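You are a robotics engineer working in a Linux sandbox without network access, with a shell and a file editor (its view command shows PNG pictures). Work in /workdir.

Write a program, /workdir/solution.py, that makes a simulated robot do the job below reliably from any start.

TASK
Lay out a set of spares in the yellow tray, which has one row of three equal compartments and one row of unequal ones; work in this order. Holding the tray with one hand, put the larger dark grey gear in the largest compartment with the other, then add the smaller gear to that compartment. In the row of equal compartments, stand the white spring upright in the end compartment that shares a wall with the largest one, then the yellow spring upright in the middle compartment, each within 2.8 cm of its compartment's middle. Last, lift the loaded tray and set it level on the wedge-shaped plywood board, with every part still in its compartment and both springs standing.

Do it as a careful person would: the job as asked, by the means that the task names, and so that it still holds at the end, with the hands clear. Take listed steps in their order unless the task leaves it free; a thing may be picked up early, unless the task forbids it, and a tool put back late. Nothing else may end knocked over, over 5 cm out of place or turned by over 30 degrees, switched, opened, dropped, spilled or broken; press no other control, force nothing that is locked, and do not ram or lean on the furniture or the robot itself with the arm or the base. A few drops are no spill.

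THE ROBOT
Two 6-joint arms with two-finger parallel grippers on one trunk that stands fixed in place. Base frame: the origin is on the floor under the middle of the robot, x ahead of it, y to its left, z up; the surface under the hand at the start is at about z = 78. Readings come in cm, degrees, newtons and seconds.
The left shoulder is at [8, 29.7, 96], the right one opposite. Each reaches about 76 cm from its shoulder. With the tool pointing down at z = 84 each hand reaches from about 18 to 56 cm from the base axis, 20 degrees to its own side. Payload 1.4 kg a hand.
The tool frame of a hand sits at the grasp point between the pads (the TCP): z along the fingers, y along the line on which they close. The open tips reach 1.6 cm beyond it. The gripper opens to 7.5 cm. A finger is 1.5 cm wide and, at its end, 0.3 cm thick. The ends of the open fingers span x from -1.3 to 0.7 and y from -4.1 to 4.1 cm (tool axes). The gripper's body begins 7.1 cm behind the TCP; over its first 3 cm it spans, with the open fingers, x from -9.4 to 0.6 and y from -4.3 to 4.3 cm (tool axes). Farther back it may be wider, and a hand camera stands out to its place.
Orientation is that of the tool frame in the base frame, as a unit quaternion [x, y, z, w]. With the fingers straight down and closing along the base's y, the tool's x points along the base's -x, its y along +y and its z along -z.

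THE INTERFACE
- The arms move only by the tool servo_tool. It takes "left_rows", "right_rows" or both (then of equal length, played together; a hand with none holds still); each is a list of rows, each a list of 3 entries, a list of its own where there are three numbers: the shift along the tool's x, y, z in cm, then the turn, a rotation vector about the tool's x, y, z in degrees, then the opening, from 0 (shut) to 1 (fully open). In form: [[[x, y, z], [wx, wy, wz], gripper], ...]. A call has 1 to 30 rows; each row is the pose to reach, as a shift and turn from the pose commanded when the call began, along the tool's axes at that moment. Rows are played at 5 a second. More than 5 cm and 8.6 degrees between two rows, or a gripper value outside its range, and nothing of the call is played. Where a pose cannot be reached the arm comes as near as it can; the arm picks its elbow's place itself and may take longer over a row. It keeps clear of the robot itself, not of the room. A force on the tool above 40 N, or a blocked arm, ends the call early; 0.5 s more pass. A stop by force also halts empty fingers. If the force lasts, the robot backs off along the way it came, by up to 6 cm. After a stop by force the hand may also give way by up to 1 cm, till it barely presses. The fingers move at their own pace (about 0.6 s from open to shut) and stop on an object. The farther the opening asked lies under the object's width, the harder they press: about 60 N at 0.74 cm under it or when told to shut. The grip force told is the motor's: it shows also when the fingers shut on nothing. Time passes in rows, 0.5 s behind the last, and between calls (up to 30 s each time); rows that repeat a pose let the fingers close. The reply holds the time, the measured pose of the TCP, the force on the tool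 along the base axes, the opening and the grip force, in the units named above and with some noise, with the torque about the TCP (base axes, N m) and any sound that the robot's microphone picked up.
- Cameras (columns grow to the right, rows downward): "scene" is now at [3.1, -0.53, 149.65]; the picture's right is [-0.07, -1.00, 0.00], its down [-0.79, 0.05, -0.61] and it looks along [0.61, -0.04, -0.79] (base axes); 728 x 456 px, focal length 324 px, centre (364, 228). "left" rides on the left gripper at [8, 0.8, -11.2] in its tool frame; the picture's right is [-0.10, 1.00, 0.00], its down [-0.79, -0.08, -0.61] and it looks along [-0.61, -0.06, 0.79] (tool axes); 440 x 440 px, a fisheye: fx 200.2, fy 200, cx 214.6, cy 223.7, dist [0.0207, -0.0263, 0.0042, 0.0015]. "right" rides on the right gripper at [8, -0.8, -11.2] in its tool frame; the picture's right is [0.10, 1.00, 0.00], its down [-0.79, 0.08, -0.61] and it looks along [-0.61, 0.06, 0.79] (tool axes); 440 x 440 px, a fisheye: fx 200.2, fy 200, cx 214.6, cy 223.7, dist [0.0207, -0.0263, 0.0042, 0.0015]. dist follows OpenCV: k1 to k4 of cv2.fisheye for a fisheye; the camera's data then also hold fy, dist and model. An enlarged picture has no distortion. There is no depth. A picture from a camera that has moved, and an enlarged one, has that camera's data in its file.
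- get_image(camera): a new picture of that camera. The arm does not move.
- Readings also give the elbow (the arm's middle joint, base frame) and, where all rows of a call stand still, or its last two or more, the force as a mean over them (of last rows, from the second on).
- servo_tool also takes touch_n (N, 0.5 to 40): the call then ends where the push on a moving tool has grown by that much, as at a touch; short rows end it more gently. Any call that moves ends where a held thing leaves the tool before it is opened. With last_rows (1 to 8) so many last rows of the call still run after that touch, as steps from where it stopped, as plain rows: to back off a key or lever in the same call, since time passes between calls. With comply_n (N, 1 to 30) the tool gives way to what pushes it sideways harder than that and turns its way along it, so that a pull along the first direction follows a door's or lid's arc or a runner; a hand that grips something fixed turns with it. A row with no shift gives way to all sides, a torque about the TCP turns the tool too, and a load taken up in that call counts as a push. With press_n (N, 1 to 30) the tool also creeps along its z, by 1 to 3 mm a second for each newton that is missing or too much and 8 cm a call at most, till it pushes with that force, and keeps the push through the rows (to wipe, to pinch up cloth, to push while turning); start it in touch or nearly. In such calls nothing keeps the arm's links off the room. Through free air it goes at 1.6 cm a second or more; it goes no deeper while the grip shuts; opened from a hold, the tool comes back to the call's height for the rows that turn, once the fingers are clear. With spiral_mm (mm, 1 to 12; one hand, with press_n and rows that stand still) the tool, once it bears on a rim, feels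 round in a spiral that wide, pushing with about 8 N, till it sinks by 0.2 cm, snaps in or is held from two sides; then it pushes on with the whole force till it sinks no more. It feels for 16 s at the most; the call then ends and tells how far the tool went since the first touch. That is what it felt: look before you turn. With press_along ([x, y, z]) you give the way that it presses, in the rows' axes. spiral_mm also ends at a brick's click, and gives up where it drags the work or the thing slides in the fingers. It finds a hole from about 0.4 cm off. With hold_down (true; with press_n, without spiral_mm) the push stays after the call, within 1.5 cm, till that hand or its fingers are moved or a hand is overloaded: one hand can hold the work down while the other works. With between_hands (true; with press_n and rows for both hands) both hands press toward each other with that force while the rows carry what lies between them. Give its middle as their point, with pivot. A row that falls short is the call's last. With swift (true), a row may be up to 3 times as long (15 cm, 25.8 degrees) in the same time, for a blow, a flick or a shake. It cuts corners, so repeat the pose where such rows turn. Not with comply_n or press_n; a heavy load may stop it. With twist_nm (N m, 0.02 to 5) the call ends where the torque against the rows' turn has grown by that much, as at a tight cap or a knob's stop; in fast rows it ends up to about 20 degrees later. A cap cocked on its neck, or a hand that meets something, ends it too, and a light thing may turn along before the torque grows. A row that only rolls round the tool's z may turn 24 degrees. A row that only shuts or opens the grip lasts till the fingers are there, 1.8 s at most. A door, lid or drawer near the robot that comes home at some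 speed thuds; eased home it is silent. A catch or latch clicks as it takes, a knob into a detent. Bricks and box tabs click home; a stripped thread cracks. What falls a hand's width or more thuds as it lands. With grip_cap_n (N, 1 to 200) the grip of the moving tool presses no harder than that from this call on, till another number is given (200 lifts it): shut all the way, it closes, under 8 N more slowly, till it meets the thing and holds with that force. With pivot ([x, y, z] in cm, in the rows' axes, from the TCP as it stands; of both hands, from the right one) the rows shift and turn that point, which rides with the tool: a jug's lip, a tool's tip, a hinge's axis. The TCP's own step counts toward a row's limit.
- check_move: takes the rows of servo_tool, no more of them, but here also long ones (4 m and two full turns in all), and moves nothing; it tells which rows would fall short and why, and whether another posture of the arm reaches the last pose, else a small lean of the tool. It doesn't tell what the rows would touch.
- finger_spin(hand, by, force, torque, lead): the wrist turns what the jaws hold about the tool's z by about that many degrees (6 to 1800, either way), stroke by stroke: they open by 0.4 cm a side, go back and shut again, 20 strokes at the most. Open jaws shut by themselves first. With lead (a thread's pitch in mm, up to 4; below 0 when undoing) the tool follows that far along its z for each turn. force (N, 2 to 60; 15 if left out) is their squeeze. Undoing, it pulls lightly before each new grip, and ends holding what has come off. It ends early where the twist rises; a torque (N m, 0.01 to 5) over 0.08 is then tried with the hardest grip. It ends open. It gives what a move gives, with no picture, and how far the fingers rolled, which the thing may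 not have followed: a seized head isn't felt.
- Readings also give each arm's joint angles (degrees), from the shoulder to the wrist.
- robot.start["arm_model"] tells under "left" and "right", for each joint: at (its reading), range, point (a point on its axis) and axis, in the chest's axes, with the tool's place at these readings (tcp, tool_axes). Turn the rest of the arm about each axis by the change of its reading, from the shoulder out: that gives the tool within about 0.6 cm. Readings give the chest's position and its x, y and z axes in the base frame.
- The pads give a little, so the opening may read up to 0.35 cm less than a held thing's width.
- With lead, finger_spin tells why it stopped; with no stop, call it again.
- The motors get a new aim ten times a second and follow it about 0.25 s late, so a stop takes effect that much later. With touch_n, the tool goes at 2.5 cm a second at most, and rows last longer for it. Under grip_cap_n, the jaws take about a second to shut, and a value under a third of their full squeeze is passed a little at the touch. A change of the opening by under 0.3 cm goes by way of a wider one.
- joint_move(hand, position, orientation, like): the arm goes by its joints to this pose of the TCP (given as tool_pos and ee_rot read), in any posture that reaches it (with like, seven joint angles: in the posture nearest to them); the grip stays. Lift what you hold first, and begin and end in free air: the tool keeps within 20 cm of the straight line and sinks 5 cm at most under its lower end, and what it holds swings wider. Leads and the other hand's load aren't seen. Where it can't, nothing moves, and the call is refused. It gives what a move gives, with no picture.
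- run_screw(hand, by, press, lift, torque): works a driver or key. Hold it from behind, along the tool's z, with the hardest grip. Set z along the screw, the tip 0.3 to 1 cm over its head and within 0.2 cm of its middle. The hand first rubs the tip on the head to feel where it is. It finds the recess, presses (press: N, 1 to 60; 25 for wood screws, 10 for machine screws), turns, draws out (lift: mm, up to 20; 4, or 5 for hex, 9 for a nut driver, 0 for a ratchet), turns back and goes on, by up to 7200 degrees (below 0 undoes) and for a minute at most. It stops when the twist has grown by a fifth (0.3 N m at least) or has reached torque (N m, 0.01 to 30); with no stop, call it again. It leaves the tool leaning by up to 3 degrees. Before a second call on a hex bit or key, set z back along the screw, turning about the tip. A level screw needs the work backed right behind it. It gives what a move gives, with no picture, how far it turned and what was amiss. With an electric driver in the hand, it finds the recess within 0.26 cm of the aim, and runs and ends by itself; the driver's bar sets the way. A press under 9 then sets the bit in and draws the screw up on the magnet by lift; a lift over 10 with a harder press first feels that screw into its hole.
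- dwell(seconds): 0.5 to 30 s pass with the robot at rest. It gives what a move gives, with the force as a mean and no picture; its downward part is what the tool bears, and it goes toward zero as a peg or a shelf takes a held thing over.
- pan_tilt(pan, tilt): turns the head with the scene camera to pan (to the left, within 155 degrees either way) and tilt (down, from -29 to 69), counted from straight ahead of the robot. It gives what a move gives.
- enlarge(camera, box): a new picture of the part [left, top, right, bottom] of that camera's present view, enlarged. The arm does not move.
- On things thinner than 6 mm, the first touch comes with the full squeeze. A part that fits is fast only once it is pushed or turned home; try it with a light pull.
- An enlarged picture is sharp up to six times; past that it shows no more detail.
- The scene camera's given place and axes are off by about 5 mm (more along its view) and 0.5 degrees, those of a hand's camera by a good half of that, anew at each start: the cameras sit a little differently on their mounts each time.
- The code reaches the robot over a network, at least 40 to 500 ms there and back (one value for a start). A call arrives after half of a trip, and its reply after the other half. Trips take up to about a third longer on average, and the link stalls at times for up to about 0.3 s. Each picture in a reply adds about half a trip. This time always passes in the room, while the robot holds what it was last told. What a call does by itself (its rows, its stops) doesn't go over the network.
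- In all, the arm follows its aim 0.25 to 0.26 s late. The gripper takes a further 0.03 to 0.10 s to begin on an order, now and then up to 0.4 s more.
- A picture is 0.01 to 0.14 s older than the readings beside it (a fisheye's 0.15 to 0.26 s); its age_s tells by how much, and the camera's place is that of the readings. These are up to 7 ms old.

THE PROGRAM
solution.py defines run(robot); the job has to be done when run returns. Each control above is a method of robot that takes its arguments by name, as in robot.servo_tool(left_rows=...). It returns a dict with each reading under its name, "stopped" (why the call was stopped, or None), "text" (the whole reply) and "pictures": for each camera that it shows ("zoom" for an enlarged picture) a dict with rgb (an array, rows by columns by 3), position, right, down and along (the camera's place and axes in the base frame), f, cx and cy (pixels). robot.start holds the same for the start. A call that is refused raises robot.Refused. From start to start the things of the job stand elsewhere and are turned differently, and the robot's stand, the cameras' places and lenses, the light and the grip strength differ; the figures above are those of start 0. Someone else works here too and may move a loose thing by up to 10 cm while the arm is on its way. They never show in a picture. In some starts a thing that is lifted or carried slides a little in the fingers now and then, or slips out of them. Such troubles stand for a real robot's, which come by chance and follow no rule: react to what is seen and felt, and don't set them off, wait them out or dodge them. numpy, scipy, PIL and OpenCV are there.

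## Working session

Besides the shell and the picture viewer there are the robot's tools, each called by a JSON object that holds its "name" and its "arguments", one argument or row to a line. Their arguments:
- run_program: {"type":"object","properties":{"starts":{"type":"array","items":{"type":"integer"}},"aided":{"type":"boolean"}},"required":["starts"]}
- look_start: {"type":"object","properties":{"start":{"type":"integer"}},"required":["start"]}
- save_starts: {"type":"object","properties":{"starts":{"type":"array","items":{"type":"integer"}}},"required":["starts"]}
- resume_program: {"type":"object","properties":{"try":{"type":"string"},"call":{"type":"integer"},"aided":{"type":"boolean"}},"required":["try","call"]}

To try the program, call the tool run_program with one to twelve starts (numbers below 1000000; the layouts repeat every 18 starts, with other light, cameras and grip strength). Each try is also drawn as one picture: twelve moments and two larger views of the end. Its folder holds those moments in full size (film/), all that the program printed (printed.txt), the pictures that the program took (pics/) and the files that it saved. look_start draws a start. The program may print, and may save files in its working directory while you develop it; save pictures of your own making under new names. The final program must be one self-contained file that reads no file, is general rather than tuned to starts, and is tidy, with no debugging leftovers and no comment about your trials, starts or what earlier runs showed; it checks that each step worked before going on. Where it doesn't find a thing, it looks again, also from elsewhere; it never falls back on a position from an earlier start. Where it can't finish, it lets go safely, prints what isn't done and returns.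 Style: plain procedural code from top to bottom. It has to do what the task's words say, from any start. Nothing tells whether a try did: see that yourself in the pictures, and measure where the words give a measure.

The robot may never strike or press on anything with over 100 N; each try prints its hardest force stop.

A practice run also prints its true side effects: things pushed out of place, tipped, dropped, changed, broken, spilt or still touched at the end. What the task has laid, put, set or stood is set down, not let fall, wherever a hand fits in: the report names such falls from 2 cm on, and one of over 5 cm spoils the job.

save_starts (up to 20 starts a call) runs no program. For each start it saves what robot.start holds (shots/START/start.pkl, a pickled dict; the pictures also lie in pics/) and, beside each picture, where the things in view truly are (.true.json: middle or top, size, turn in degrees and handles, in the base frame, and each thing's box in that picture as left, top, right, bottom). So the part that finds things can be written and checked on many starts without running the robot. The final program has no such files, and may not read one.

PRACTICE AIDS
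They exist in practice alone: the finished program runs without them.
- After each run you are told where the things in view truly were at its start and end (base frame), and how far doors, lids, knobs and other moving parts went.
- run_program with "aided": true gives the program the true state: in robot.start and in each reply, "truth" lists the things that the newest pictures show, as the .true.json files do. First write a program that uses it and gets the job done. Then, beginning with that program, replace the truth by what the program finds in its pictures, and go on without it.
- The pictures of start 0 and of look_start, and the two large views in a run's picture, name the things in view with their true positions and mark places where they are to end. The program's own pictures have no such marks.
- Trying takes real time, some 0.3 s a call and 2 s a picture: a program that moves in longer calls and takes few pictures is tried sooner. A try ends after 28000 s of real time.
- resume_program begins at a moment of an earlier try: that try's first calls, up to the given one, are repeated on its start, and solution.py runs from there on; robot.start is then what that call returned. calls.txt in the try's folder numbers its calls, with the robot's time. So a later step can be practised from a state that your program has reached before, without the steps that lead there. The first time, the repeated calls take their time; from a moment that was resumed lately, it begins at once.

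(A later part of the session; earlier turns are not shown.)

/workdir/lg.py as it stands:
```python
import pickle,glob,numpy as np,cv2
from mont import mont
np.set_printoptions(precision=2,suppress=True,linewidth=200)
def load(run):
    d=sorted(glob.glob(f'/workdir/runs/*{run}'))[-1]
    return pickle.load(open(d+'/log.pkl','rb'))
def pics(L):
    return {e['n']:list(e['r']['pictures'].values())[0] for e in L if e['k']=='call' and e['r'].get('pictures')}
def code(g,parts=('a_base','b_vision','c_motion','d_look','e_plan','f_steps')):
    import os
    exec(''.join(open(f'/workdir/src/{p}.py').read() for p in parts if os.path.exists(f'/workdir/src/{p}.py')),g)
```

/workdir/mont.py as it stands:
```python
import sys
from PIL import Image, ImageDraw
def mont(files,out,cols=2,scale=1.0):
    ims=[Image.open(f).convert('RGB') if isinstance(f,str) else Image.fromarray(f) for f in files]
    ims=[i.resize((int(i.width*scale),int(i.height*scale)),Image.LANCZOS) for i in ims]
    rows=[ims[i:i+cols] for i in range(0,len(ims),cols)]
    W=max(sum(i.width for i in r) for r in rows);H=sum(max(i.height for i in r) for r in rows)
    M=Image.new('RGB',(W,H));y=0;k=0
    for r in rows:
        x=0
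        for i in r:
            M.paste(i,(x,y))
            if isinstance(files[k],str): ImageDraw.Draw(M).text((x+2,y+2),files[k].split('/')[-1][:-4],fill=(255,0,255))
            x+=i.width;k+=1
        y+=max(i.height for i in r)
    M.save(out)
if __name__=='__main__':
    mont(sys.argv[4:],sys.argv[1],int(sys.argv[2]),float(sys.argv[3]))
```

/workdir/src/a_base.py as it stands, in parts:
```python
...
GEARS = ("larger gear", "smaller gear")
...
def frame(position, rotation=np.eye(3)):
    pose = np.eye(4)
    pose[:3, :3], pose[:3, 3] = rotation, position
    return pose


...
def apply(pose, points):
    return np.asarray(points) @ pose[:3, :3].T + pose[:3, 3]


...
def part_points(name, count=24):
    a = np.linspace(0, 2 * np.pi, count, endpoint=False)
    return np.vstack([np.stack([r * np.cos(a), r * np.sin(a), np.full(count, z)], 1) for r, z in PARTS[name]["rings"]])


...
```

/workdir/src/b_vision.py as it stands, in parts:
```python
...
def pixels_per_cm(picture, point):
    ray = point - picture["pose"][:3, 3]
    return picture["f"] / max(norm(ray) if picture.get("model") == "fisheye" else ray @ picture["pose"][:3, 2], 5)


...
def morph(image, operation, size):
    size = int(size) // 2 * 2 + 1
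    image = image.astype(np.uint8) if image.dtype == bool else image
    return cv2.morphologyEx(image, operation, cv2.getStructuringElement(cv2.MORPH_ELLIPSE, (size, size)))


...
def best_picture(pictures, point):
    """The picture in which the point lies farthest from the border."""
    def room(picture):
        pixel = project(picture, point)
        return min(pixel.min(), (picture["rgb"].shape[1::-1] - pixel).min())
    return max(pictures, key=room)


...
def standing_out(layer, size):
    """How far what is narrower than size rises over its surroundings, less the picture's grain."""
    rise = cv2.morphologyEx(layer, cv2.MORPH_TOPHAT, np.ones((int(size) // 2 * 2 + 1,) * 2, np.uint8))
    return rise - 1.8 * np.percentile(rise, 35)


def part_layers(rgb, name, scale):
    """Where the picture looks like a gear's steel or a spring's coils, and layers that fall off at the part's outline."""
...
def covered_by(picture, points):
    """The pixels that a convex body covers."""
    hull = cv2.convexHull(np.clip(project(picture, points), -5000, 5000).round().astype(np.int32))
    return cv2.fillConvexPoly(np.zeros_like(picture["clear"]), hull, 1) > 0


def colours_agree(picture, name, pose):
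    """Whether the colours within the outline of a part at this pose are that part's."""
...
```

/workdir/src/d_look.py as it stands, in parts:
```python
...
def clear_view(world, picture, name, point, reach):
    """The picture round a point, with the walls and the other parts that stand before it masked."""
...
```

```bash
cd /workdir && cat src/e_plan.py
```

```text
# ---------------------------------------------------------------- planning

def strain(margin, ample):
    """A cost that is nil with an ample margin, 1 with none, and endless below that."""
    return np.where(margin < 0, np.inf, (1 - np.clip(margin / ample, 0, 1)) ** 2)


def squeeze(margins, ample):
    """The cost of the margins along a way. It may be as tight as its ends are, but otherwise must not touch."""
    if margins.min() < min(0, margins[0] - 0.2, margins[-1] - 0.2):
        return np.inf
    return max(0, 1 - margins[2:-2].min() / ample) ** 2 + (np.maximum(0, 1 - margins / ample / 2.5) ** 2).mean() / 3


def hand_points(width):
    """Points on the fingers, and round the gripper's body and camera."""
    points = [lattice(np.linspace(-10, 1, 6), span(4.8, 2.4), (-5.6, -9)), lattice((7, 10.2), (-1.6, 1.6), (-10.4, -13.6))]
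    for z in (1.6, 1.1, 0.6, 0.1, -0.4, -0.9, -1.5, -2.1, -2.8, -3.5, -4.4):
        back, front, thick = (np.interp(-z, -FINGER[:, 0], FINGER[:, k]) for k in (1, 2, 3))
        faces = np.outer((-1, 1), (width / 2, width / 2 + thick)).ravel()
        points.append(lattice(np.linspace(back, front, int(front - back) // 2 + 2), faces, [z]))
    return np.vstack(points)


def arm_balls(arm, poses):
    """The middles of the balls that enclose a hand, its wrist and the end of the forearm."""
    joints = joints_for(arm, poses)
    angles = np.stack([arm["sense"] * joints[:, 0], (joints[:, 1:4] + arm["zero"]).sum(1)], 1)
    wrists = poses @ frame(arm["wrist"])
    wrists[:, :3, :3] = Rotation.from_euler("ZY", angles, degrees=True).as_matrix()
    return np.concatenate([apply_each(poses, HAND_BALLS[:, :3]), apply_each(wrists, WRIST_BALLS[:, :3])], 1)


def arm_gaps(arm, poses, other, other_poses):
    """The gap between the arms, for each pose of the one and each pose of the other."""
    first, second = arm_balls(arm, poses), arm_balls(other, other_poses)
    radii = np.r_[HAND_BALLS[:, 3], WRIST_BALLS[:, 3]]
    distances = cdist(first.reshape(-1, 3), second.reshape(-1, 3)).reshape(*first.shape[:2], *second.shape[:2])
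    return (distances - radii - radii[:, None, None]).min((1, 3))


def other_arm(world, arm):
    return world["left" if arm["hand"] == "right" else "right"]


def room(world, points, ignore=()):
    """How far each point is from the nearest thing on the bench."""
    gap = world["edge"] + FREE_DEPTH - points[..., 0]
    if "clutter" not in ignore:
        gap = np.minimum(gap, np.maximum(on_map(world["clutter"], points), points[..., 2] - BENCH - CLUTTER_HEIGHT))
    if "tray" not in ignore:
        gap = np.minimum(gap, wall_room(apply(np.linalg.inv(world["tray"]), points)))
    for name, pose in world["parts"].items():
        if name not in ignore:
            x, y, z = np.moveaxis(apply(np.linalg.inv(pose), points), -1, 0)
            gap = np.minimum(gap, np.maximum(np.hypot(x, y) - PARTS[name]["radius"], abs(z) - PARTS[name]["height"] / 2))
    return gap


def reach_costs(arm, poses):
    """How awkward it is for an arm to come down to each of these poses."""
    joints = joints_for(arm, poses)
    askew = ((joints[..., 4] - 90) / 70) ** 2 + (joints[..., 5] / 200) ** 2
    return strain(np.minimum(joint_room(arm, poses), joint_room(arm, raised(poses, HOVER))), 15) + askew


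def pose_costs(world, arm, poses, width, ignore, least, ample):
    """The same, with the nearness of things and of the other hand. Things must be at least so far away."""
    costs, other = reach_costs(arm, poses), other_arm(world, arm)
    good = np.isfinite(costs)
    if good.any():
        points = apply_each(poses[good], hand_points(width))
        costs[good] += 2 * strain(room(world, points, ignore).min(1) - least, ample - least)
        costs[good] += strain((points[..., 2] - floor_under(world, points)).min(1) + 0.3, 0.3)
        if other["claim"] is not None:
            gaps = [arm_gaps(arm, raised(poses[good], by), other, other["claim"][None])[:, 0] for by in (0, HOVER)]
            costs[good] += 2 * strain(np.min(gaps, 0) - ARM_GAP, 2.5)
            crossing = SIDE[arm["hand"]] * (azimuth_of(other, poses[:, :3, 3]) - azimuth_of(other, other["claim"][:3, 3])) < -10
            costs[crossing] = np.inf
    return costs


def plan_route(world, arm, start, end, load=None, ignore=()):
    """The cost of the best way for a hand from start to end, with the points of its load, and that way."""
    points, other = hand_points(max(arm["opening"], arm["width"])), other_arm(world, arm)
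    if load is None:
        lowest = TRAVEL_HEIGHT
    else:
        lowest, points = max(start[2, 3], end[2, 3]) - BENCH, np.vstack([points, load])
    best = np.inf, None
    for lift, bulge in lattice((0, 1.2, 2.4, 4), (0, -3, 3, -6, 6, -10, 10, -15, 15)):
        cost = lift / 2 + abs(bulge) / 30
        if cost < best[0]:
            path = route(arm, start, end, lowest + lift, bulge)
            cost += 3 * squeeze(room(world, apply_each(path, points), ignore).min(1), 0.9) + squeeze(joint_room(arm, path) + 3, 3)
            if load is not None:
                cost += 2 * squeeze(apply_each(path, load).mean(1)[:, 0] - world["edge"] - 2, 4)
            if other["claim"] is not None:
                cost += 2 * squeeze(arm_gaps(arm, path, other, other["claim"][None])[:, 0], 3)
            best = min(best, (cost, path), key=lambda option: option[0])
    return best


def ways_to_hold(name, fallen):
    """Poses of a part in the tool's axes, each with a cost, for the tilts of the tool when the part stands."""
    for tilt in range(-40 if fallen else 0, 56 if fallen else 46, 5):
        if name in GEARS:
            tips = 0.1 + 0.6 * np.sin(np.radians(tilt)) - PARTS[name]["height"] / 2
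            grips = [tool_pose([0.1, 0, tips], 0, tilt) @ frame([0, 0, -1.6])]
        else:
            grips = [tool_pose([0, 0, up], 0, tilt) @ frame([0, 0, -0.8]) for up in ((0.7, -0.3) if fallen else (0.7,))]
        for rank, grip in enumerate(grips):
            yield np.linalg.inv(grip), ((tilt - 15) / 50) ** 2 + 0.2 * rank


def jaw_width(world, name, point):
    """How wide the fingers open round a part: less where the tray's walls are near."""
    slack = 0.9 if outside_tray(world["tray"], point) > 2.5 else 0.35 if name in GEARS else 0.55
    return 2 * (PARTS[name]["radius"] + slack)


def plan_drop(world, arm, name, in_hand, spots, spot_costs):
    """The cost and the pose of the hand for the best way to stand a held part on one of the spots."""
    turns = np.array([level_frame(0, 0, yaw, 0) for yaw in range(0, 360, 15)]) @ np.linalg.inv(in_hand)
    if not len(spots):
        return np.inf, None
    poses = np.concatenate([resting(name, spot) @ turns for spot in spots])
    least = -0.25 if name in GEARS else 0.0
    costs = pose_costs(world, arm, poses, jaw_width(world, name, spots[0]), [name], least, 0.6)
    costs += np.repeat(spot_costs, len(turns))
    return costs.min(), poses[costs.argmin()]


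def plan_transfer(world, arm, name, spots, spot_costs):
    """The cost of taking a part to one of the spots, the hand's pose to grip it and its pose in the hand."""
    part = world["parts"][name]
    fallen = not upright(part)
    turns = lattice((0, 180), (0, 180)) if fallen else lattice(range(0, 360, 10), [0])
    alike = part @ np.array([frame([0, 0, 0], turn([0, 0, yaw]) @ turn([0, flip, 0])) for yaw, flip in turns])
    best = np.inf, None, None
    for in_hand, cost in sorted(ways_to_hold(name, fallen), key=lambda way: way[1]):
        grips = alike @ np.linalg.inv(in_hand)
        costs = cost + pose_costs(world, arm, grips, jaw_width(world, name, part[:3, 3]), [name], 0.0, 1.2)
        if costs.min() < best[0]:
            grip = grips[costs.argmin()]
            total, drop = plan_drop(world, arm, name, in_hand, spots, spot_costs + costs.min())
            if total < best[0]:
                load = apply(in_hand, part_points(name, 8))
                total += plan_route(world, arm, raised(grip, HOVER + 0.4), raised(drop, HOVER), load, [name])[0] / 2
            best = min(best, (total, grip, in_hand), key=lambda option: option[0])
    return best


def cell_spots(world, name):
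    """Where a part may stand in its compartment, with costs. The larger gear leaves room for the smaller."""
    low, high = np.array(PARTS[name]["cell"])
    slack = (high - low) / 2 - PARTS[name]["radius"] - 0.55 if name in GEARS else np.array([0.4, 0.8])
    offsets = lattice(span(1, 0.5 if name in GEARS else 1), span(1, 0.5 if name in GEARS else 1)) * slack
    spots = apply(world["tray"], np.c_[(low + high) / 2 + offsets, np.full(len(offsets), TRAY_FLOOR)])
    costs = strain(room(world, spots + [0, 0, 0.5], [name, "tray"]) - PARTS[name]["radius"], 0.7)
    if name in SPRINGS:
        costs += 0.3 * norm(offsets)
    elif name == GEARS[0]:
        costs += 2 * strain(norm(offsets), 2.0)
    return spots[np.isfinite(costs)], costs[np.isfinite(costs)]


def bench_spots(world, ignore=()):
    """Free spots on the bare bench, with costs."""
    spots = lattice(world["edge"] + np.arange(3.5, 24, 2.5), span(45, 3), [BENCH])
    gaps = np.min([room(world, spots + [0, 0, 0.5], ignore), outside_tray(world["tray"], spots) - 0.5,
                   outside_board(world["board"], spots) + 0.5, spots[:, 0] - world["edge"] + 0.5], 0)
    return spots[gaps > 3], strain(gaps[gaps > 3] - 3, 3)


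def pinches():
    """Poses of a hand that pinches one of the walls, in the tray's frame."""
    poses = []
    for x, y, along, draft in PINCH_PLACES:
        wall = frame([x, y, PINCH_HEIGHT], turn([0, 0, along]) @ turn([draft, 0, 0]))
        poses += [wall @ tool_pose([0, 0, 0], way, tilt) @ frame([0, 0, -1.6]) for way in (0, 180) for tilt in (8, 20, 31, 41)]
    return np.array(poses)


def work_costs(world, trays):
    """For each pose of the tray, how awkward it is for the left hand to fill it while the right one holds it.

    Also gives the right hand's pose for each.
    """
    left, right = world["left"], world["right"]

    def over_cell(name, height, tilts):
        middle = np.r_[np.mean(PARTS[name]["cell"], 0), height]
        return np.array([tool_pose(middle, *angles) for angles in lattice(range(0, 360, 30), tilts)])

    drops = over_cell(GEARS[0], 0.7, (10, 20, 30)) @ frame([0, 0, -1.6])
    gaps = wall_room(apply_each(drops, hand_points(3.0))).min(1)
    drops, holds = trays[:, None] @ drops, trays[:, None] @ pinches()
    drop_costs = reach_costs(left, drops) + 1.5 * strain(gaps + 0.2, 1.2) + 2 * norm(drops[..., :2, 2]) ** 2
    hold_costs = reach_costs(right, holds) + strain(norm(holds[..., :2, 3] - drops[:, :1, :2, 3]) - 8, 1)
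    rest = sum(reach_costs(left, trays[:, None] @ over_cell(name, 4, (20, 30))).min(1) / 2 for name in SPRINGS)
    rest += (trays[:, 1, 3] / 20) ** 2
    costs, chosen = np.full(len(trays), np.inf), np.zeros(len(trays), int)
    for i in np.flatnonzero(drop_costs.min(1) + hold_costs.min(1) + rest < 5):
        a, b = np.flatnonzero(drop_costs[i] < drop_costs[i].min() + 1.2), np.flatnonzero(hold_costs[i] < 2)
        if len(b):
            gaps = np.min([arm_gaps(left, raised(drops[i, a], by), right, holds[i, b]) for by in (0, HOVER)], 0)
            pairs = drop_costs[i, a, None] + hold_costs[i, b] + 2 * strain(gaps - ARM_GAP - 0.5, 3.5)
            costs[i], chosen[i] = pairs.min() + rest[i], b[pairs.min(0).argmin()]
    return costs, holds[np.arange(len(trays)), chosen]


def stations(world):
    """Poses in which the tray can stand free on the bench between the arms, with costs."""
    grid = lattice(world["edge"] + np.arange(8, 24, 3), span(20, 4), range(0, 360, 20))
    trays = np.array([level_frame(*entry) for entry in grid])
    points = apply_each(trays, tray_points())
    costs = strain(room(world, points + [0, 0, 0.5], ["tray"] + load_of(world)).min(1) - 1.2, 2.5)
    costs += strain(outside_board(world["board"], points).min(1) - 0.8, 1) / 2
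    costs += strain(points[..., 0].min(1) - world["edge"] + 1, 2) / 2
    return trays[np.isfinite(costs)], costs[np.isfinite(costs)]


def board_stations(world):
    """Poses of the tray over the widest part of the board, costing more the more of it overhangs."""
    corners = world["board"]
    trays = np.array([level_frame(*board_middle(corners), yaw, BENCH + BOARD_THICKNESS) for yaw in range(0, 360, 10)])
    points = apply_each(trays, tray_points())
    costs = strain(room(world, points, ["tray"] + load_of(world)).min(1) - 0.3, 1.5)
    costs += 2 * strain(-outside_board(corners, apply_each(trays, LOADED_MIDDLE[None]))[:, 0] - 1.5, 2.5)
    overhang = np.maximum(outside_board(corners, points), 0).mean(1)
    return trays, costs + overhang - overhang.min()


def plan_tray_move(world, trays, stop_costs, goal_costs, worth):
    """The next move of the tray toward the best of these poses, if all told it costs less than worth.

    The way may lead over other poses, where the tray is set down and gripped anew. Gives the arm, its pinch in the
    tray's frame and the pose to go to, or None.
    """
    arms, grips, now = [world[hand] for hand in SIDE], pinches(), world["tray"]
    ignore = ["tray"] + load_of(world)
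    levers = TRAY_MOVE_COST + (norm(grips[:, :2, 3]) / 12) ** 2 + norm(grips[:, :2, 2]) ** 4
    ends = np.array([reach_costs(arm, trays[:, None] @ grips) for arm in arms]) + stop_costs[:, None] / 2
    remaining = goal_costs
    for _ in range(2):
        onward = (ends + remaining[:, None]).min(1, keepdims=True) + levers
        remaining = np.minimum(goal_costs, (ends + onward).min((0, 2)) + 0.5)
    starts = np.array([pose_costs(world, arm, now @ grips, PINCH_OPENING, ["tray"], 0.25, 1.2) for arm in arms]) + levers
    effort = np.array([apart(now, tray) for tray in trays]) @ [0.01, 0.001]
    costs = starts[:, None] + ends + (remaining + effort + stop_costs / 2)[:, None]
    best = worth, None
    for a, t, g in zip(*np.unravel_index(np.argsort(costs, None)[:150], costs.shape)):
        if costs[a, t, g] + 0.3 >= best[0]:
            break
        end = trays[t] @ grips[g]
        cost = costs[a, t, g] + strain(room(world, apply(end, hand_points(PINCH_OPENING)), ignore).min() - 0.5, 1)
        if cost < best[0]:
            lifted = [raised(tray, BENCH + TRAY_LIFT - tray[2, 3]) @ grips[g] for tray in (now, trays[t])]
            cost += plan_route(world, arms[a], *lifted, apply(np.linalg.inv(grips[g]), tray_points()), ignore)[0]
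        best = min(best, (cost, (arms[a], grips[g], trays[t])), key=lambda option: option[0])
    return best[1]
```

```bash
cd /workdir && cat src/f_steps.py src/z_debug.py; cat build.sh
```

```text
# ---------------------------------------------------------------- steps

def travel(world, arm, end, speed=14.0):
    """Take a hand and its load to a pose, round what is in the way. An idle other hand makes way first."""
    if not other_arm(world, arm)["holds"]:
        park(world, other_arm(world, arm))
    if arm["parked"]:
        swing(world, arm, 10 * SIDE[arm["hand"]])
    load, ignore = None, []
    if arm["holds"] == "tray":
        load, ignore = apply(arm["in_hand"], tray_points()), ["tray"] + load_of(world)
    elif arm["holds"]:
        load = apply(arm["in_hand"], part_points(arm["holds"], 8))
    path = plan_route(world, arm, hand_pose(arm), end, load, ignore)[1]
    if path is None:
        raise Mishap(f"the {arm['hand']} hand has no free way")
    follow(world, arm, paced(path, speed))


def park(world, arm):
    """Take an empty hand out to its own side, clear of the bench and of the head camera's view."""
    if not arm["parked"]:
        start, end = hand_pose(arm), drawn_in(arm, 10 * SIDE[arm["hand"]])
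        if start[2, 3] < BENCH + PARK_HEIGHT - 3:
            path = plan_route(world, arm, start, end)[1] if "clutter" in world else None
            follow(world, arm, paced(route(arm, start, end, PARK_HEIGHT - 5) if path is None else path, 16))
        swing(world, arm, 75 * SIDE[arm["hand"]])
        arm["parked"] = True


def sight_in(world, arm):
    """Over bare bench, measure where a hand's fingertips lie before its camera and where the hand is on the map."""
    spots, costs = bench_spots(world)
    poses = np.array([tool_pose(spot, azimuth_of(arm, spot), 10) @ frame([5.5, 0, -10.5]) for spot in spots])
    costs = costs + reach_costs(arm, poses) + abs(azimuth_of(arm, spots)) / 200
    for pose in poses[np.argsort(costs)[:3]]:
        arm["opening"] = FULL_OPEN
        travel(world, arm, pose)
        zoom = picture_from(world["robot"].enlarge(camera=arm["hand"], box=TIP_BOX), "zoom")
        offset, score = fingertip_offset(zoom, arm["read"], arm["width"])
        if score > 0.5:
            arm["tip_offset"] = offset + [0, 0, 0.11]
            hand_look(world, arm)
            return
    raise Mishap(f"the {arm['hand']} fingertips do not show")


def search_by_hand(world):
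    """Look for missing parts with the hands' cameras: over the tray, behind it and along the bench."""
    points = [world["tray"][:3, 3] + [beyond, 0, 0] for beyond in (0, 9)]
    points += list(lattice([world["edge"] + 16], (0, 22, -22, 44, -44), [BENCH]))
    for point in points:
        arm = world["left" if point[1] > 0 else "right"]
        poses = np.array([tool_pose(point + [-back, 0, 14], azimuth_of(arm, point) + by, tilt)
                          for back, by, tilt in lattice(range(-6, 19, 3), (-70, 0, 70), (-15, 0))])
        cameras = apply_each(poses, HAND_CAMERA[None])[:, 0]
        costs = reach_costs(arm, poses) + norm(cameras[:, :2] - point[:2]) / 4
        if missing_parts(world) and np.isfinite(costs.min()):
            arm["opening"] = FULL_OPEN
            travel(world, arm, poses[costs.argmin()])
            picture = hand_close_up(world, arm, hand_look(world, arm), point, 14)
            find_parts(world, [picture], picture, {})
    if missing_parts(world):
        raise Unseen(f"the {missing_parts(world)[0]} is not in sight")


def pick_up(world, arm, name, grip, in_hand):
    part = world["parts"][name]
    arm["opening"] = jaw_width(world, name, part[:3, 3])
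    travel(world, arm, raised(grip, HOVER))
    for reach in (1.0, 0.6):
        look_at_part(world, arm, name, reach)
        if upright(world["parts"][name]) != upright(part):
            raise Mishap(f"the {name} does not lie as it seemed to")
        grip, part = shifted(grip, world["parts"][name][:3, 3] - part[:3, 3]), world["parts"][name]
        move(world, arm, grip, 4, trims=1)
    set_fingers(world, arm, 0, PART_GRIP)
    if arm["width"] < LEAST_PART:
        raise Mishap(f"the fingers missed the {name}")
    short = np.minimum(grip[:3, 3] - hand_pose(arm)[:3, 3], [np.inf, np.inf, 0.1]) @ grip[:3, :3]
    arm["holds"], arm["in_hand"] = name, shifted(in_hand, short * [1, 0, 1])
    del world["parts"][name]
    move(world, arm, raised(grip, HOVER + 0.4))


def let_go(world, arm, opening):
    """Open the fingers and take them straight up and away."""
    set_fingers(world, arm, opening)
    arm["holds"] = arm["claim"] = None
    move(world, arm, raised(hand_pose(arm), HOVER + 0.3), 4)


def set_down(world, arm, spots, spot_costs):
    """Stand the held part on the best of the spots, and see that it stands there."""
    name = arm["holds"]
    cost, drop = plan_drop(world, arm, name, arm["in_hand"], spots, spot_costs)
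    if not np.isfinite(cost):
        raise Mishap(f"there is no room to set the {name} down")
    travel(world, arm, raised(drop, HOVER), 10)
    picture = hand_look(world, arm)
    if outside_tray(world["tray"], spots[0]) < 0:
        drop = see_tray(world, picture) @ drop
    move(world, arm, raised(drop, HOVER - 0.4))
    move(world, arm, raised(drop, 0.7), 4)
    hand_look(world, arm)
    move(world, arm, raised(drop, -0.1), 2)
    if arm["width"] < LEAST_PART:
        raise Mishap(f"the {name} has slipped out")
    part = world["parts"][name] = drop @ arm["in_hand"]
    let_go(world, arm, jaw_width(world, name, part[:3, 3]))
    look_at_part(world, arm, name, 0.8)


def transfer(world, arms, name, spots, spot_costs, worth=np.inf):
    """Take a part to one of the spots with the better of the arms, if that costs less than worth."""
    plans = [plan_transfer(world, arm, name, spots, spot_costs) for arm in arms]
    (cost, grip, in_hand), arm = min(zip(plans, arms), key=lambda option: option[0][0])
    if cost < worth:
        pick_up(world, arm, name, grip, in_hand)
        set_down(world, arm, spots, spot_costs)
    return cost < worth


def make_handy(world, name):
    """Stand a part on the bench where the left hand can take it well."""
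    left, right = world["left"], world["right"]
    spots, costs = bench_spots(world, [name])
    grips = np.array([tool_pose(spot + [0, 0, 2], azimuth_of(left, spot) + by, tilt)
                      for spot in spots for by in (-30, 0, 30) for tilt in (10, 20)])
    beside_right = pose_costs(world, left, grips, 4.5, [name], 0.5, 1.5)
    claim, right["claim"] = right["claim"], None
    alone = pose_costs(world, left, grips, 4.5, [name], 0.5, 1.5)
    costs = costs + 2 * np.minimum(beside_right, alone + 1.5).reshape(len(spots), -1).min(1)
    costs += norm(spots - world["parts"][name][:3, 3]) / 40
    if not transfer(world, [left, right], name, spots[np.isfinite(costs)], costs[np.isfinite(costs)]):
        raise Mishap(f"neither hand can take the {name}")
    right["claim"] = claim


def grip_tray(world, arm, pinch):
    arm["opening"] = PINCH_OPENING
    travel(world, arm, raised(world["tray"] @ pinch, HOVER))
    for _ in range(2):
        see_tray(world, hand_look(world, arm))
        move(world, arm, world["tray"] @ pinch, 4, trims=1)
    set_fingers(world, arm, 0)
    if arm["width"] < LEAST_WALL:
        raise Mishap("the fingers missed the tray's wall")
    see_tray(world, hand_look(world, arm))
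    arm.update(holds="tray", claim=hand_pose(arm), in_hand=np.linalg.inv(hand_pose(arm)) @ world["tray"])


def carrying(arm, tray, height):
    """The pose of the hand that holds the tray level, at a height over the bench."""
    return level_frame(*tray[:2, 3], yaw_of(tray), BENCH + height) @ np.linalg.inv(arm["in_hand"])


def move_tray(world, arm, pinch, goal):
    """Carry the tray to a pose, levelling it anew whenever it has slid in the fingers."""
    grip_tray(world, arm, pinch)
    move(world, arm, carrying(arm, world["tray"], TRAY_LIFT), 3, trims=1)
    see_held_tray(world, arm)
    move(world, arm, carrying(arm, world["tray"], TRAY_LIFT), 3)
    travel(world, arm, carrying(arm, goal, TRAY_LIFT), 8)
    floor, board = goal[2, 3] - BENCH, world["board"]
    world["board"] = refit_board([head_look(world, np.r_[board.mean(0), BENCH], 800)], board)
    if floor > 0 and world["board"] is not board:
        raise Mishap("the board has been moved")
    for height, speed in ((0.7, 3), (-0.15, 1.5)):
        see_held_tray(world, arm)
        move(world, arm, carrying(arm, goal, floor + height), speed)
    put_tray(world, goal)
    let_go(world, arm, PINCH_OPENING)
    see_tray(world, hand_look(world, arm))


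def bring_tray(world):
    """Stand the tray where both hands can work on it, unless it is well enough placed."""
    trays, stop_costs = stations(world)
    goal_costs = work_costs(world, trays)[0]
    for _ in range(4):
        plan = plan_tray_move(world, trays, stop_costs, goal_costs, work_costs(world, world["tray"][None])[0][0])
        if plan is None:
            break
        move_tray(world, *plan)


def put_in_gears(world):
    """The right hand holds the tray while the left one puts the gears in."""
    left, right = world["left"], world["right"]
    names = [name for name in GEARS if not in_place(world, name)]
    if not names:
        return
    bring_tray(world)
    costs, holds = work_costs(world, world["tray"][None])
    if not np.isfinite(costs[0]):
        raise Mishap("the hands cannot both get at the tray")
    right["claim"] = holds[0]
    for name in names:
        for worth in (4.5, np.inf, np.inf):
            if plan_transfer(world, left, name, *cell_spots(world, name))[0] < worth:
                break
            make_handy(world, name)
    grip_tray(world, right, np.linalg.inv(world["tray"]) @ holds[0])
    for name in names:
        if not transfer(world, [left], name, *cell_spots(world, name)) or not in_place(world, name):
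            raise Mishap(f"the {name} did not get into its compartment")
    park(world, left)
    let_go(world, right, PINCH_OPENING)


def stand_spring(world, name):
    arms = [world["left"], world["right"]]
    if in_place(world, name):
        return
    if not transfer(world, arms, name, *cell_spots(world, name), 5):
        make_handy(world, name)
        if not transfer(world, arms, name, *cell_spots(world, name), 5):
            bring_tray(world)
            transfer(world, arms, name, *cell_spots(world, name))
    if not in_place(world, name):
        raise Mishap(f"the {name} did not get into its compartment")


def deliver_tray(world):
    """Lift the tray onto the board, turning it on the bench first if no one grip can do that."""
    for stops_left in (2, 1, 0):
        (trays, stop_costs), (goals, goal_costs) = stations(world), board_stations(world)
        stop_costs = stop_costs + (2 - stops_left) * TRAY_MOVE_COST
        plan = plan_tray_move(world, np.concatenate([trays, goals]), np.r_[stop_costs, np.zeros(len(goals))],
                              np.r_[np.full(len(trays), np.inf), goal_costs], np.inf)
        if plan is None:
            raise Mishap("no hand can take the tray to the board")
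        move_tray(world, *plan)
        if on_board(world):
            return


def put_down_here(world, arm):
    """Lower what the hand holds till it touches, and let go."""
    points = tray_points() if arm["holds"] == "tray" else part_points(arm["holds"])
    points = apply(hand_pose(arm) @ arm["in_hand"], points)
    floor = BENCH + BOARD_THICKNESS * (outside_board(world["board"], points) < 0)
    move(world, arm, raised(hand_pose(arm), (floor - points[:, 2]).max()), 2)
    let_go(world, arm, arm["width"] + 1.2)


def clear_hands(world):
    """Set down what the hands hold, let go and take both arms out of the way."""
    for arm in sorted((world[hand] for hand in SIDE), key=lambda arm: arm["holds"] == "tray"):
        if arm["holds"] in PARTS and arm["width"] > LEAST_PART:
            spots, costs = bench_spots(world)
            with suppress(Mishap):
                set_down(world, arm, spots, costs + norm(spots - hand_pose(arm)[:3, 3]) / 20)
        if arm["holds"] and arm["width"] > LEAST_WALL:
            with suppress(Mishap):
                put_down_here(world, arm)
        if hand_pose(arm)[2, 3] < BENCH + TRAVEL_HEIGHT - 1:
            let_go(world, arm, arm["opening"] or arm["width"] + 1.0)
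        arm["holds"] = arm["claim"] = None
        park(world, arm)


def undone(world):
    missing = [f"the {name} is not in its place" for name in PARTS if not in_place(world, name)]
    return missing + ([] if on_board(world) else ["the tray is not on the board"])


def run(robot):
    world = dict(robot=robot, head_fix=np.eye(4), parts={}, **{hand: new_arm(robot.start, hand) for hand in SIDE})
    turn_head(world, 0)
    for rounds_left in range(ROUNDS, -1, -1):
        try:
            clear_hands(world)
            survey(world)
            if not undone(world) or not rounds_left:
                break
            for hand in SIDE:
                if world[hand]["tip_offset"] is None:
                    sight_in(world, world[hand])
            search_by_hand(world)
            if not undone(world):
                break
            put_in_gears(world)
            for name in SPRINGS:
                stand_spring(world, name)
            deliver_tray(world)
        except (Mishap, robot.Refused) as mishap:
            print(f"Looking again, as {mishap}.")
            if isinstance(mishap, Unseen):
                turn_head(world, (0, 12, -12)[rounds_left % 3])
    with suppress(Mishap, robot.Refused):
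        clear_hands(world)
    print("Not done: " + "; ".join(undone(world)) if undone(world) else "Done: the loaded tray stands on the board.")


# ---- debug shim (practice only)
import pickle as _pickle, traceback as _tb, time as _time, copy as _copy
_LOG = []
_NOW = dict(t=0, n=0, truth={})
def _slim(x, depth=0):
    if isinstance(x, dict):
        if 'robot' in x: return 'W'
        if 'lengths' in x: return x['hand']
        if 'rgb' in x: return ('pic', x.get('n'))
        return {k: _slim(v) for k, v in x.items()}
    if isinstance(x, (list, tuple)): return [_slim(v) for v in x] if len(x) < 40 else 'long'
    if isinstance(x, np.ndarray): return x.copy() if x.size < 200 else 'big'
    if callable(x): return 'fn'
    return x
class _Spy:
    def __init__(self, robot):
        self._r = robot; self.start = robot.start; self.Refused = robot.Refused
        _LOG.append(dict(k='start', r={k: v for k, v in robot.start.items() if k != 'pictures'}))
    def __getattr__(self, name):
        def call(**kw):
            r = getattr(self._r, name)(**kw)
            _NOW['n'] += 1; _NOW['t'] = r.get('time_s', _NOW['t'])
            for p in (r.get('pictures') or {}).values(): p['n'] = _NOW['n']
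            _LOG.append(dict(k='call', name=name, kw=kw, r=_copy.deepcopy(r), n=_NOW['n'], t=_NOW['t']))
            r.pop('truth', None)
            return r
        return call
def _state(w):
    s = {k: _copy.deepcopy(w.get(k)) for k in ('tray', 'parts', 'board', 'edge', 'head_fix')}
    for h in SIDE:
        if h in w and 'read' in w[h]: s[h] = _copy.deepcopy(w[h])
    return s
def _spy_on(name):
    f = globals()[name]
    def g(*a, **kw):
        w = a[0] if a and isinstance(a[0], dict) and 'robot' in a[0] else None
        if w is not None: _NOW['world'] = w
        _LOG.append(dict(k='in', name=name, a=_slim(a), kw=_slim(kw), n=_NOW['n'], t=_NOW['t'], state=_state(w) if w else None))
        t0 = _time.process_time()
        try:
            r = f(*a, **kw)
        except Exception as e:
            _LOG.append(dict(k='err', name=name, e=repr(e), n=_NOW['n'], t=_NOW['t'])); raise
        _LOG.append(dict(k='out', name=name, a=_slim(a), r=_slim(r), n=_NOW['n'], t=_NOW['t'], cpu=_time.process_time() - t0, state=_state(w) if w else None,
                         pose=r['pose'].copy() if isinstance(r, dict) and 'rgb' in r else None))
        return r
    globals()[name] = g
for _n, _f in list(globals().items()):
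    if callable(_f) and getattr(_f, '__code__', None) and not _n.startswith('_') and _n not in ('take_readings', 'play', 'follow', 'room', 'other_arm', 'floor_under', 'load_of', 'pose_costs', 'plan_route', 'jaw_width', 'put_tray', 'on_board', 'in_place', 'cell_spots', 'missing_parts', 'clear_view', 'hand_picture') and (
            _f.__code__.co_varnames[:1] == ('world',) or _n in ('register', 'fit_part', 'fit_tray', 'fingertip_offset', 'find_tray', 'find_board')):
        _spy_on(_n)
_run = run
def run(robot):
    try:
        _run(_Spy(robot))
    except Exception:
        print(_tb.format_exc()[-900:])
    finally:
        w = _NOW.get('world', {})
        _LOG.append(dict(k='end', world={k: v for k, v in w.items() if k != 'robot'}))
        _pickle.dump(_LOG, open('log.pkl', 'wb'))
#!/bin/sh
cd /workdir; cat src/a_base.py src/b_vision.py src/c_motion.py src/d_look.py src/e_plan.py src/f_steps.py > solution.py
[ "$1" = final ] || cat src/z_debug.py >> solution.py
python3 -c "import ast;ast.parse(open('solution.py').read())"
python3 lint.py
```

```bash
cd /workdir; cat tp.py; cat dbg.py; cat rep.py
```

```text
"""perception harness on ds/*.pkl: python3 tp.py [s|h] [pattern]"""
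import os;os.environ['OMP_NUM_THREADS']='1'
from rep import *
from show import crop
import time,collections,multiprocessing as mp
cv2.setNumThreads(0)
def snap(p,n,pose,sc,tag):
    c=pose[:3,3];im,o,k=crop((p['rgb']*(.75+.25*p['clear'][...,None])).astype(np.uint8),project(p,c),min(250,int(4*pixels_per_cm(p,c))),200)
    for q in project(p,outline(p,apply(pose,part_points(n)),28)[0]): cv2.circle(im,tuple(((q+.5-o)*k).astype(int).tolist()),1,(255,0,0),-1)
    cv2.putText(im,f'{tag} {n[0].upper()}{sc*100:.0f}',(3,14),0,.5,(255,0,255),1);return (sc if tag[-1]=='x' else 1.1-sc),tag.split(':')[0]+n+str(tag[-1]=='x'),im
def right(c,n,pose,tol=.7):
    t,tilt=c['true'][n];return norm(pose[:2,3]-t[:2])<tol and (n in GEARS or upright(pose)==(not 15<tilt<165))
def one(f):
    R=[];IMS=[];S=[];rng=np.random.default_rng(0)
    for c in pickle.load(open(f,'rb')):
        if c['kind'][0] not in sys.argv[1]: continue
        w=c['w']
        if c['kind']=='hand':
            n=c['name'];p=c['p']
            if p.get('model')=='fisheye': continue
            pose,sc=see_part(w,p,n,*c['args']);there=norm(c['true'][n][0][:2]-c['args'][0][:2])<2;ok=right(c,n,pose)
            if there and (sc<.55 or not ok) or not there and sc>.3: IMS.append(snap(p,n,pose,sc,c['tag']+('' if there else 'x')))
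            R.append(('hand',n,bool(there),sc*(ok or not there)))
        else:
            fits=[];g=find_parts.__globals__;sp=g['see_part']
            def spy(w,p,n,*a): r=sp(w,p,n,*a);fits.append((n,*r,p));return r
            g['see_part']=spy;t0=time.time()
            w['parts']={};find_parts(w,c['tiles'],c['cl'],{});g['see_part']=sp;S.append(time.time()-t0)
            for n in PARTS:
                ok=[f for f in fits if f[0]==n and right(c,n,f[1])];no=[f for f in fits if f[0]==n and not right(c,n,f[1],1.5)]
                good=n in w['parts'] and right(c,n,w['parts'][n]);a=max(ok,key=lambda f:f[2],default=None);b=max(no,key=lambda f:f[2])
                R+=[('head',n,True,a[2] if a else 0),('head',n,False,b[2])]
                if not good: print('WRONG',c['tag'],n)
                if b[2]>.5: IMS.append(snap(b[3],n,b[1],b[2],c['tag']+'x'))
                if a and a[2]<.6: IMS.append(snap(a[3],n,a[1],a[2],c['tag']))
                if not a: t=c['true'][n][0];IMS.append(snap(best_picture(c['tiles'],t),n,frame(t),0,c['tag']+'?'))
    return R,IMS,S
if __name__=='__main__':
    with mp.Pool(2) as P: out=P.map(one,sorted(glob.glob(f"ds/{sys.argv[2] if len(sys.argv)>2 else ''}*.pkl")),1)
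    R,IMS,S=(sum((o[i] for o in out),[]) for i in range(3))
    for k in sorted({r[:2] for r in R}):
        print(*k,'true',*[f'{s*100:.0f}' for s in sorted(r[3] for r in R if r[:3]==(*k,True))[:8]],'| false',*[f'{s*100:.0f}' for s in sorted((r[3] for r in R if r[:3]==(*k,False)),reverse=True)[:8]])
    if S: print('cpu',np.mean(S).round(1),np.max(S).round(1))
    print(len(IMS),'pictures')
    D={}
    for sc,k,im in sorted(IMS,key=lambda x:-x[0]): D.setdefault(k,im)
    if D: mont(list(D.values())[:18],'v/a.png',6,1)
"""python3 dbg.py tag,N ... : layers of a part case"""
from tp import *
cols=[]
want=[a.split(',') for a in sys.argv[1:]]
for tag,k in want:
    r,s=tag.split(':')[0].split('/')
    for c in pickle.load(open(f'ds/0{r}_start{s}.pkl','rb')):
        if c['tag']!=tag: continue
        n=next(n for n in PARTS if n[0]==k.lower());t=c['true'][n][0];w=c['w'];intray=outside_tray(w['tray'],t)<0
        if c['kind']=='hand': p=c['p']
        else: p=c['cl'] if intray else best_picture(c['tiles'],t);w=dict(w,parts={})
        p=clear_view(w,p,n,t,5.5);sc=pixels_per_cm(p,t);al,ls=part_layers(p['rgb'],n,sc)
        g=lambda x:crop(np.ascontiguousarray(x),project(p,t),int(3.2*sc),150)[0]
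        cols.append([g(p['rgb']),g(np.dstack([al*255,al*255,(1-p['clear'])*160]).astype(np.uint8))]+[g(np.dstack(3*[np.clip(100+40*(l-np.median(l)),0,255)]).astype(np.uint8)) for l in ls[:2]]);break
mont([c[i] for i in range(4) for c in cols],'v/a.png',len(cols),1)
"""compact report of aided runs: python3 rep.py RUNPREFIX [starts]"""
from lg import *;import sys,re,os
code(globals())
def ident(L):
    """truth per call for the job's things, keyed L,S,a,b,T,B"""
    out={};last={}
    for e in L:
        if e['k'] not in('call','start') or not e['r'].get('truth'): continue
        cur={};sp=[]
        for t in e['r']['truth']:
            if 'centre' not in t: continue
            if 'pinion' in t['name']: cur['L' if max(t['size'][:2])>2.3 else 'S']=t
            elif t['name']=='parts tray': cur['T']=t
            elif 'plyw' in t['name']: cur['B']=t
            elif 'shock spring' in t['name']: sp.append(t)
        def d(t,k):
            if k not in last: return 1.5
            c=np.array(last[k]['centre'])
            if 'T' in last and 'T' in cur:
                A,B=(level_frame(*x['T']['centre'][:2],x['T']['yaw']) for x in (last,cur))
                if outside_tray(A,c)<0: c=apply(B@np.linalg.inv(A),c)
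            return norm(t['centre']-c)**.5
        if len(sp)==2: cur['a'],cur['b']=sp if d(sp[0],'a')+d(sp[1],'b')<=d(sp[1],'a')+d(sp[0],'b') else sp[::-1]
        elif sp: cur[min('ab',key=lambda k:d(sp[0],k))]=sp[0]
        last.update(cur);out[e.get('n',0)]=dict(last)
    return out
def at(TR,n): return TR[max(k for k in TR if k<=n)] if TR else {}
def verdict(t):
    if 'T' not in t: return ''
    T=level_frame(*t['T']['centre'][:2],t['T']['yaw']);o=[]
    for k in 'LSab':
        p=apply(np.linalg.inv(T),t[k]['centre']);o.append(f"{k}({p[0]:.1f},{p[1]:.1f}"+(f",t{t[k]['tilt']}" if t[k]['tilt'] else '')+")")
    p=apply(np.linalg.inv(level_frame(*t['B']['centre'][:2],t['B']['yaw'])),t['T']['centre'])
    return ' '.join(o)+f" T({p[0]:.1f},{p[1]:.1f},z{p[2]:.1f},t{t['T']['tilt']})"
def line(L):
    o=[];TR=ident(L);depth=[]
    for e in L:
        n=e.get('name')
        if e['k']=='in':
            depth.append(n)
            if n=='survey': o.append('|')
            if n=='pick_up': o.append(f"{e['a'][2][0].upper()}{e['a'][1][0]}@{e['n']}")
            if n=='set_down': o.append('>')
            if n=='grip_tray': o.append(f"{'T' if 'move_tray' in depth else 'H'}{e['a'][1][0]}@{e['n']}")
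        if e['k'] in('out','err'): depth.pop()
        if e['k']=='out' and 'survey' not in depth:
            if n in('see_part','fit_tray','see_held_part') and e['r']: o.append(f"{e['r'][1]*100:.0f}")
            if n=='register' and e['r'] is None: o.append('noreg')
            if n=='set_fingers' and e['a'][2]==0: o.append(f"w{e['state'][e['a'][1]]['width']:.2f}")
        if e['k']=='err' and (not o or not o[-1].startswith('!')): o.append(f"!{e['n']}:{e['e'][8:110]}")
        if e['k']=='call' and any('out of reach' in k for k in e['r']): o.append(f"short@{e['n']}")
    return ' '.join(o)+'\n   => '+verdict(at(TR,1e9))
if __name__=='__main__':
    for d in sorted(glob.glob(f'runs/{sys.argv[1]}_start*'),key=lambda d:int(d.split('start')[1])):
        s=d.split('start')[1]
        if len(sys.argv)>2 and s not in sys.argv[2:]: continue
        print(s,line(pickle.load(open(d+'/log.pkl','rb'))))
```

```bash
cd /workdir && ./build.sh && python3 dbg.py 11/8:8,L 11/8:8,S && ls ds | wc -l && ls runs
```

```text
15
002_start1
003_start0
004_start16
004_start34
005_start16
005_start2
006_start0
006_start1
006_start2
006_start3
006_start4
006_start5
006_start6
006_start7
006_start8
007_start16
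008_start16
009_start0
009_start16
009_start3
010_start1
010_start2
010_start4
010_start5
010_start6
010_start7
011_start10
011_start11
011_start12
011_start13
011_start8
011_start9
```

View /workdir/v/a.png

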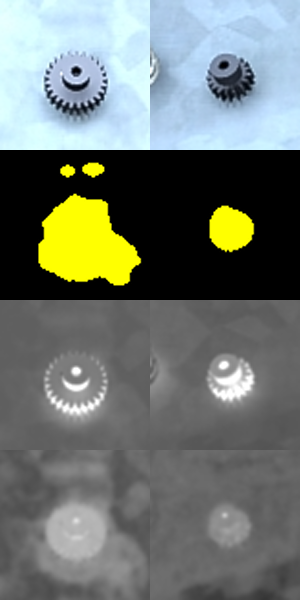

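```bash
cd /workdir && cat ed.py lg.py | head -60; cat > t9.py <<'E'
from tp import *
for c in pickle.load(open('ds/011_start8.pkl','rb')):
    if c['kind']=='hand': continue
    n=GEARS[0];t=c['true'][n][0];w=dict(c['w'],parts={});p=clear_view(w,best_picture(c['tiles'],t),n,t,5.5);sc=pixels_per_cm(p,t)
    al,(dark,violet,_)=part_layers(p['rgb'],n,sc);so=standing_out(violet,3.2*sc)
    ins=covered_by(p,apply(frame(t),part_points(n)))
    out=al&~(morph(ins,cv2.MORPH_DILATE,5)>0)
    for m in (ins,out): print(np.percentile(so[m],[5,25,50,75,95]).round(2),np.percentile(dark[m],[5,25,50,75,95]).round(2),np.percentile(p['rgb'][m],[6,15,60],0),np.percentile(p['rgb'][...,0],70))
    print(colours_agree(p,n,frame(t)))
E
python3 t9.py
```

```text
def sub(f,*pairs):
    p=f'/workdir/src/{f}.py';s=open(p).read()
    for a,b in zip(pairs[::2],pairs[1::2]):
        assert s.count(a)==1,(s.count(a),a)
        s=s.replace(a,b)
    open(p,'w').write(s)
def fn(f,text,after=None):
    """replace (or insert after `after`) the top-level function(s) in text"""
    import re
    p=f'/workdir/src/{f}.py';s=open(p).read()
    def where(name):
        a=s.find(f'\ndef {name}(')
        if a<0: return None
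        m=re.search(r'\n\n\n(?=\S)',s[a+1:]);return a+1,(a+1+m.start() if m else len(s.rstrip('\n')))
    for t in re.split(r'\n\n\n(?=def )',text.strip('\n')):
        name=re.match(r'def (\w+)',t).group(1);w=where(name)
        if w: s=s[:w[0]]+t+s[w[1]:]
        else:
            w=where(after);s=s[:w[1]]+'\n\n\n'+t+s[w[1]:]
        after=name
    open(p,'w').write(s)
def rm(f,name):
    import re
    p=f'/workdir/src/{f}.py';s=open(p).read();a=s.index(f'\ndef {name}(');m=re.search(r'\n\n\n(?=\S)',s[a+1:])
    open(p,'w').write(s[:a+1]+s[a+1+m.end():] if m else s[:a-1])
import pickle,glob,numpy as np,cv2
from mont import mont
np.set_printoptions(precision=2,suppress=True,linewidth=200)
def load(run):
    d=sorted(glob.glob(f'/workdir/runs/*{run}'))[-1]
    return pickle.load(open(d+'/log.pkl','rb'))
def pics(L):
    return {e['n']:list(e['r']['pictures'].values())[0] for e in L if e['k']=='call' and e['r'].get('pictures')}
def code(g,parts=('a_base','b_vision','c_motion','d_look','e_plan','f_steps')):
    import os
    exec(''.join(open(f'/workdir/src/{p}.py').read() for p in parts if os.path.exists(f'/workdir/src/{p}.py')),g)
[0.98 1.52 1.88 1.94 2.12] [0.5  0.68 0.99 1.88 3.91] [[ 22.3   32.    44.  ]
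 [ 52.    63.75  80.  ]
 [176.   193.   223.  ]] 216.0
[0.61 0.75 0.88 1.04 1.31] [0.22 0.3  0.49 2.07 2.38] [[ 86. 100. 115.]
 [ 90. 105. 120.]
 [189. 219. 247.]] 216.0
True
```

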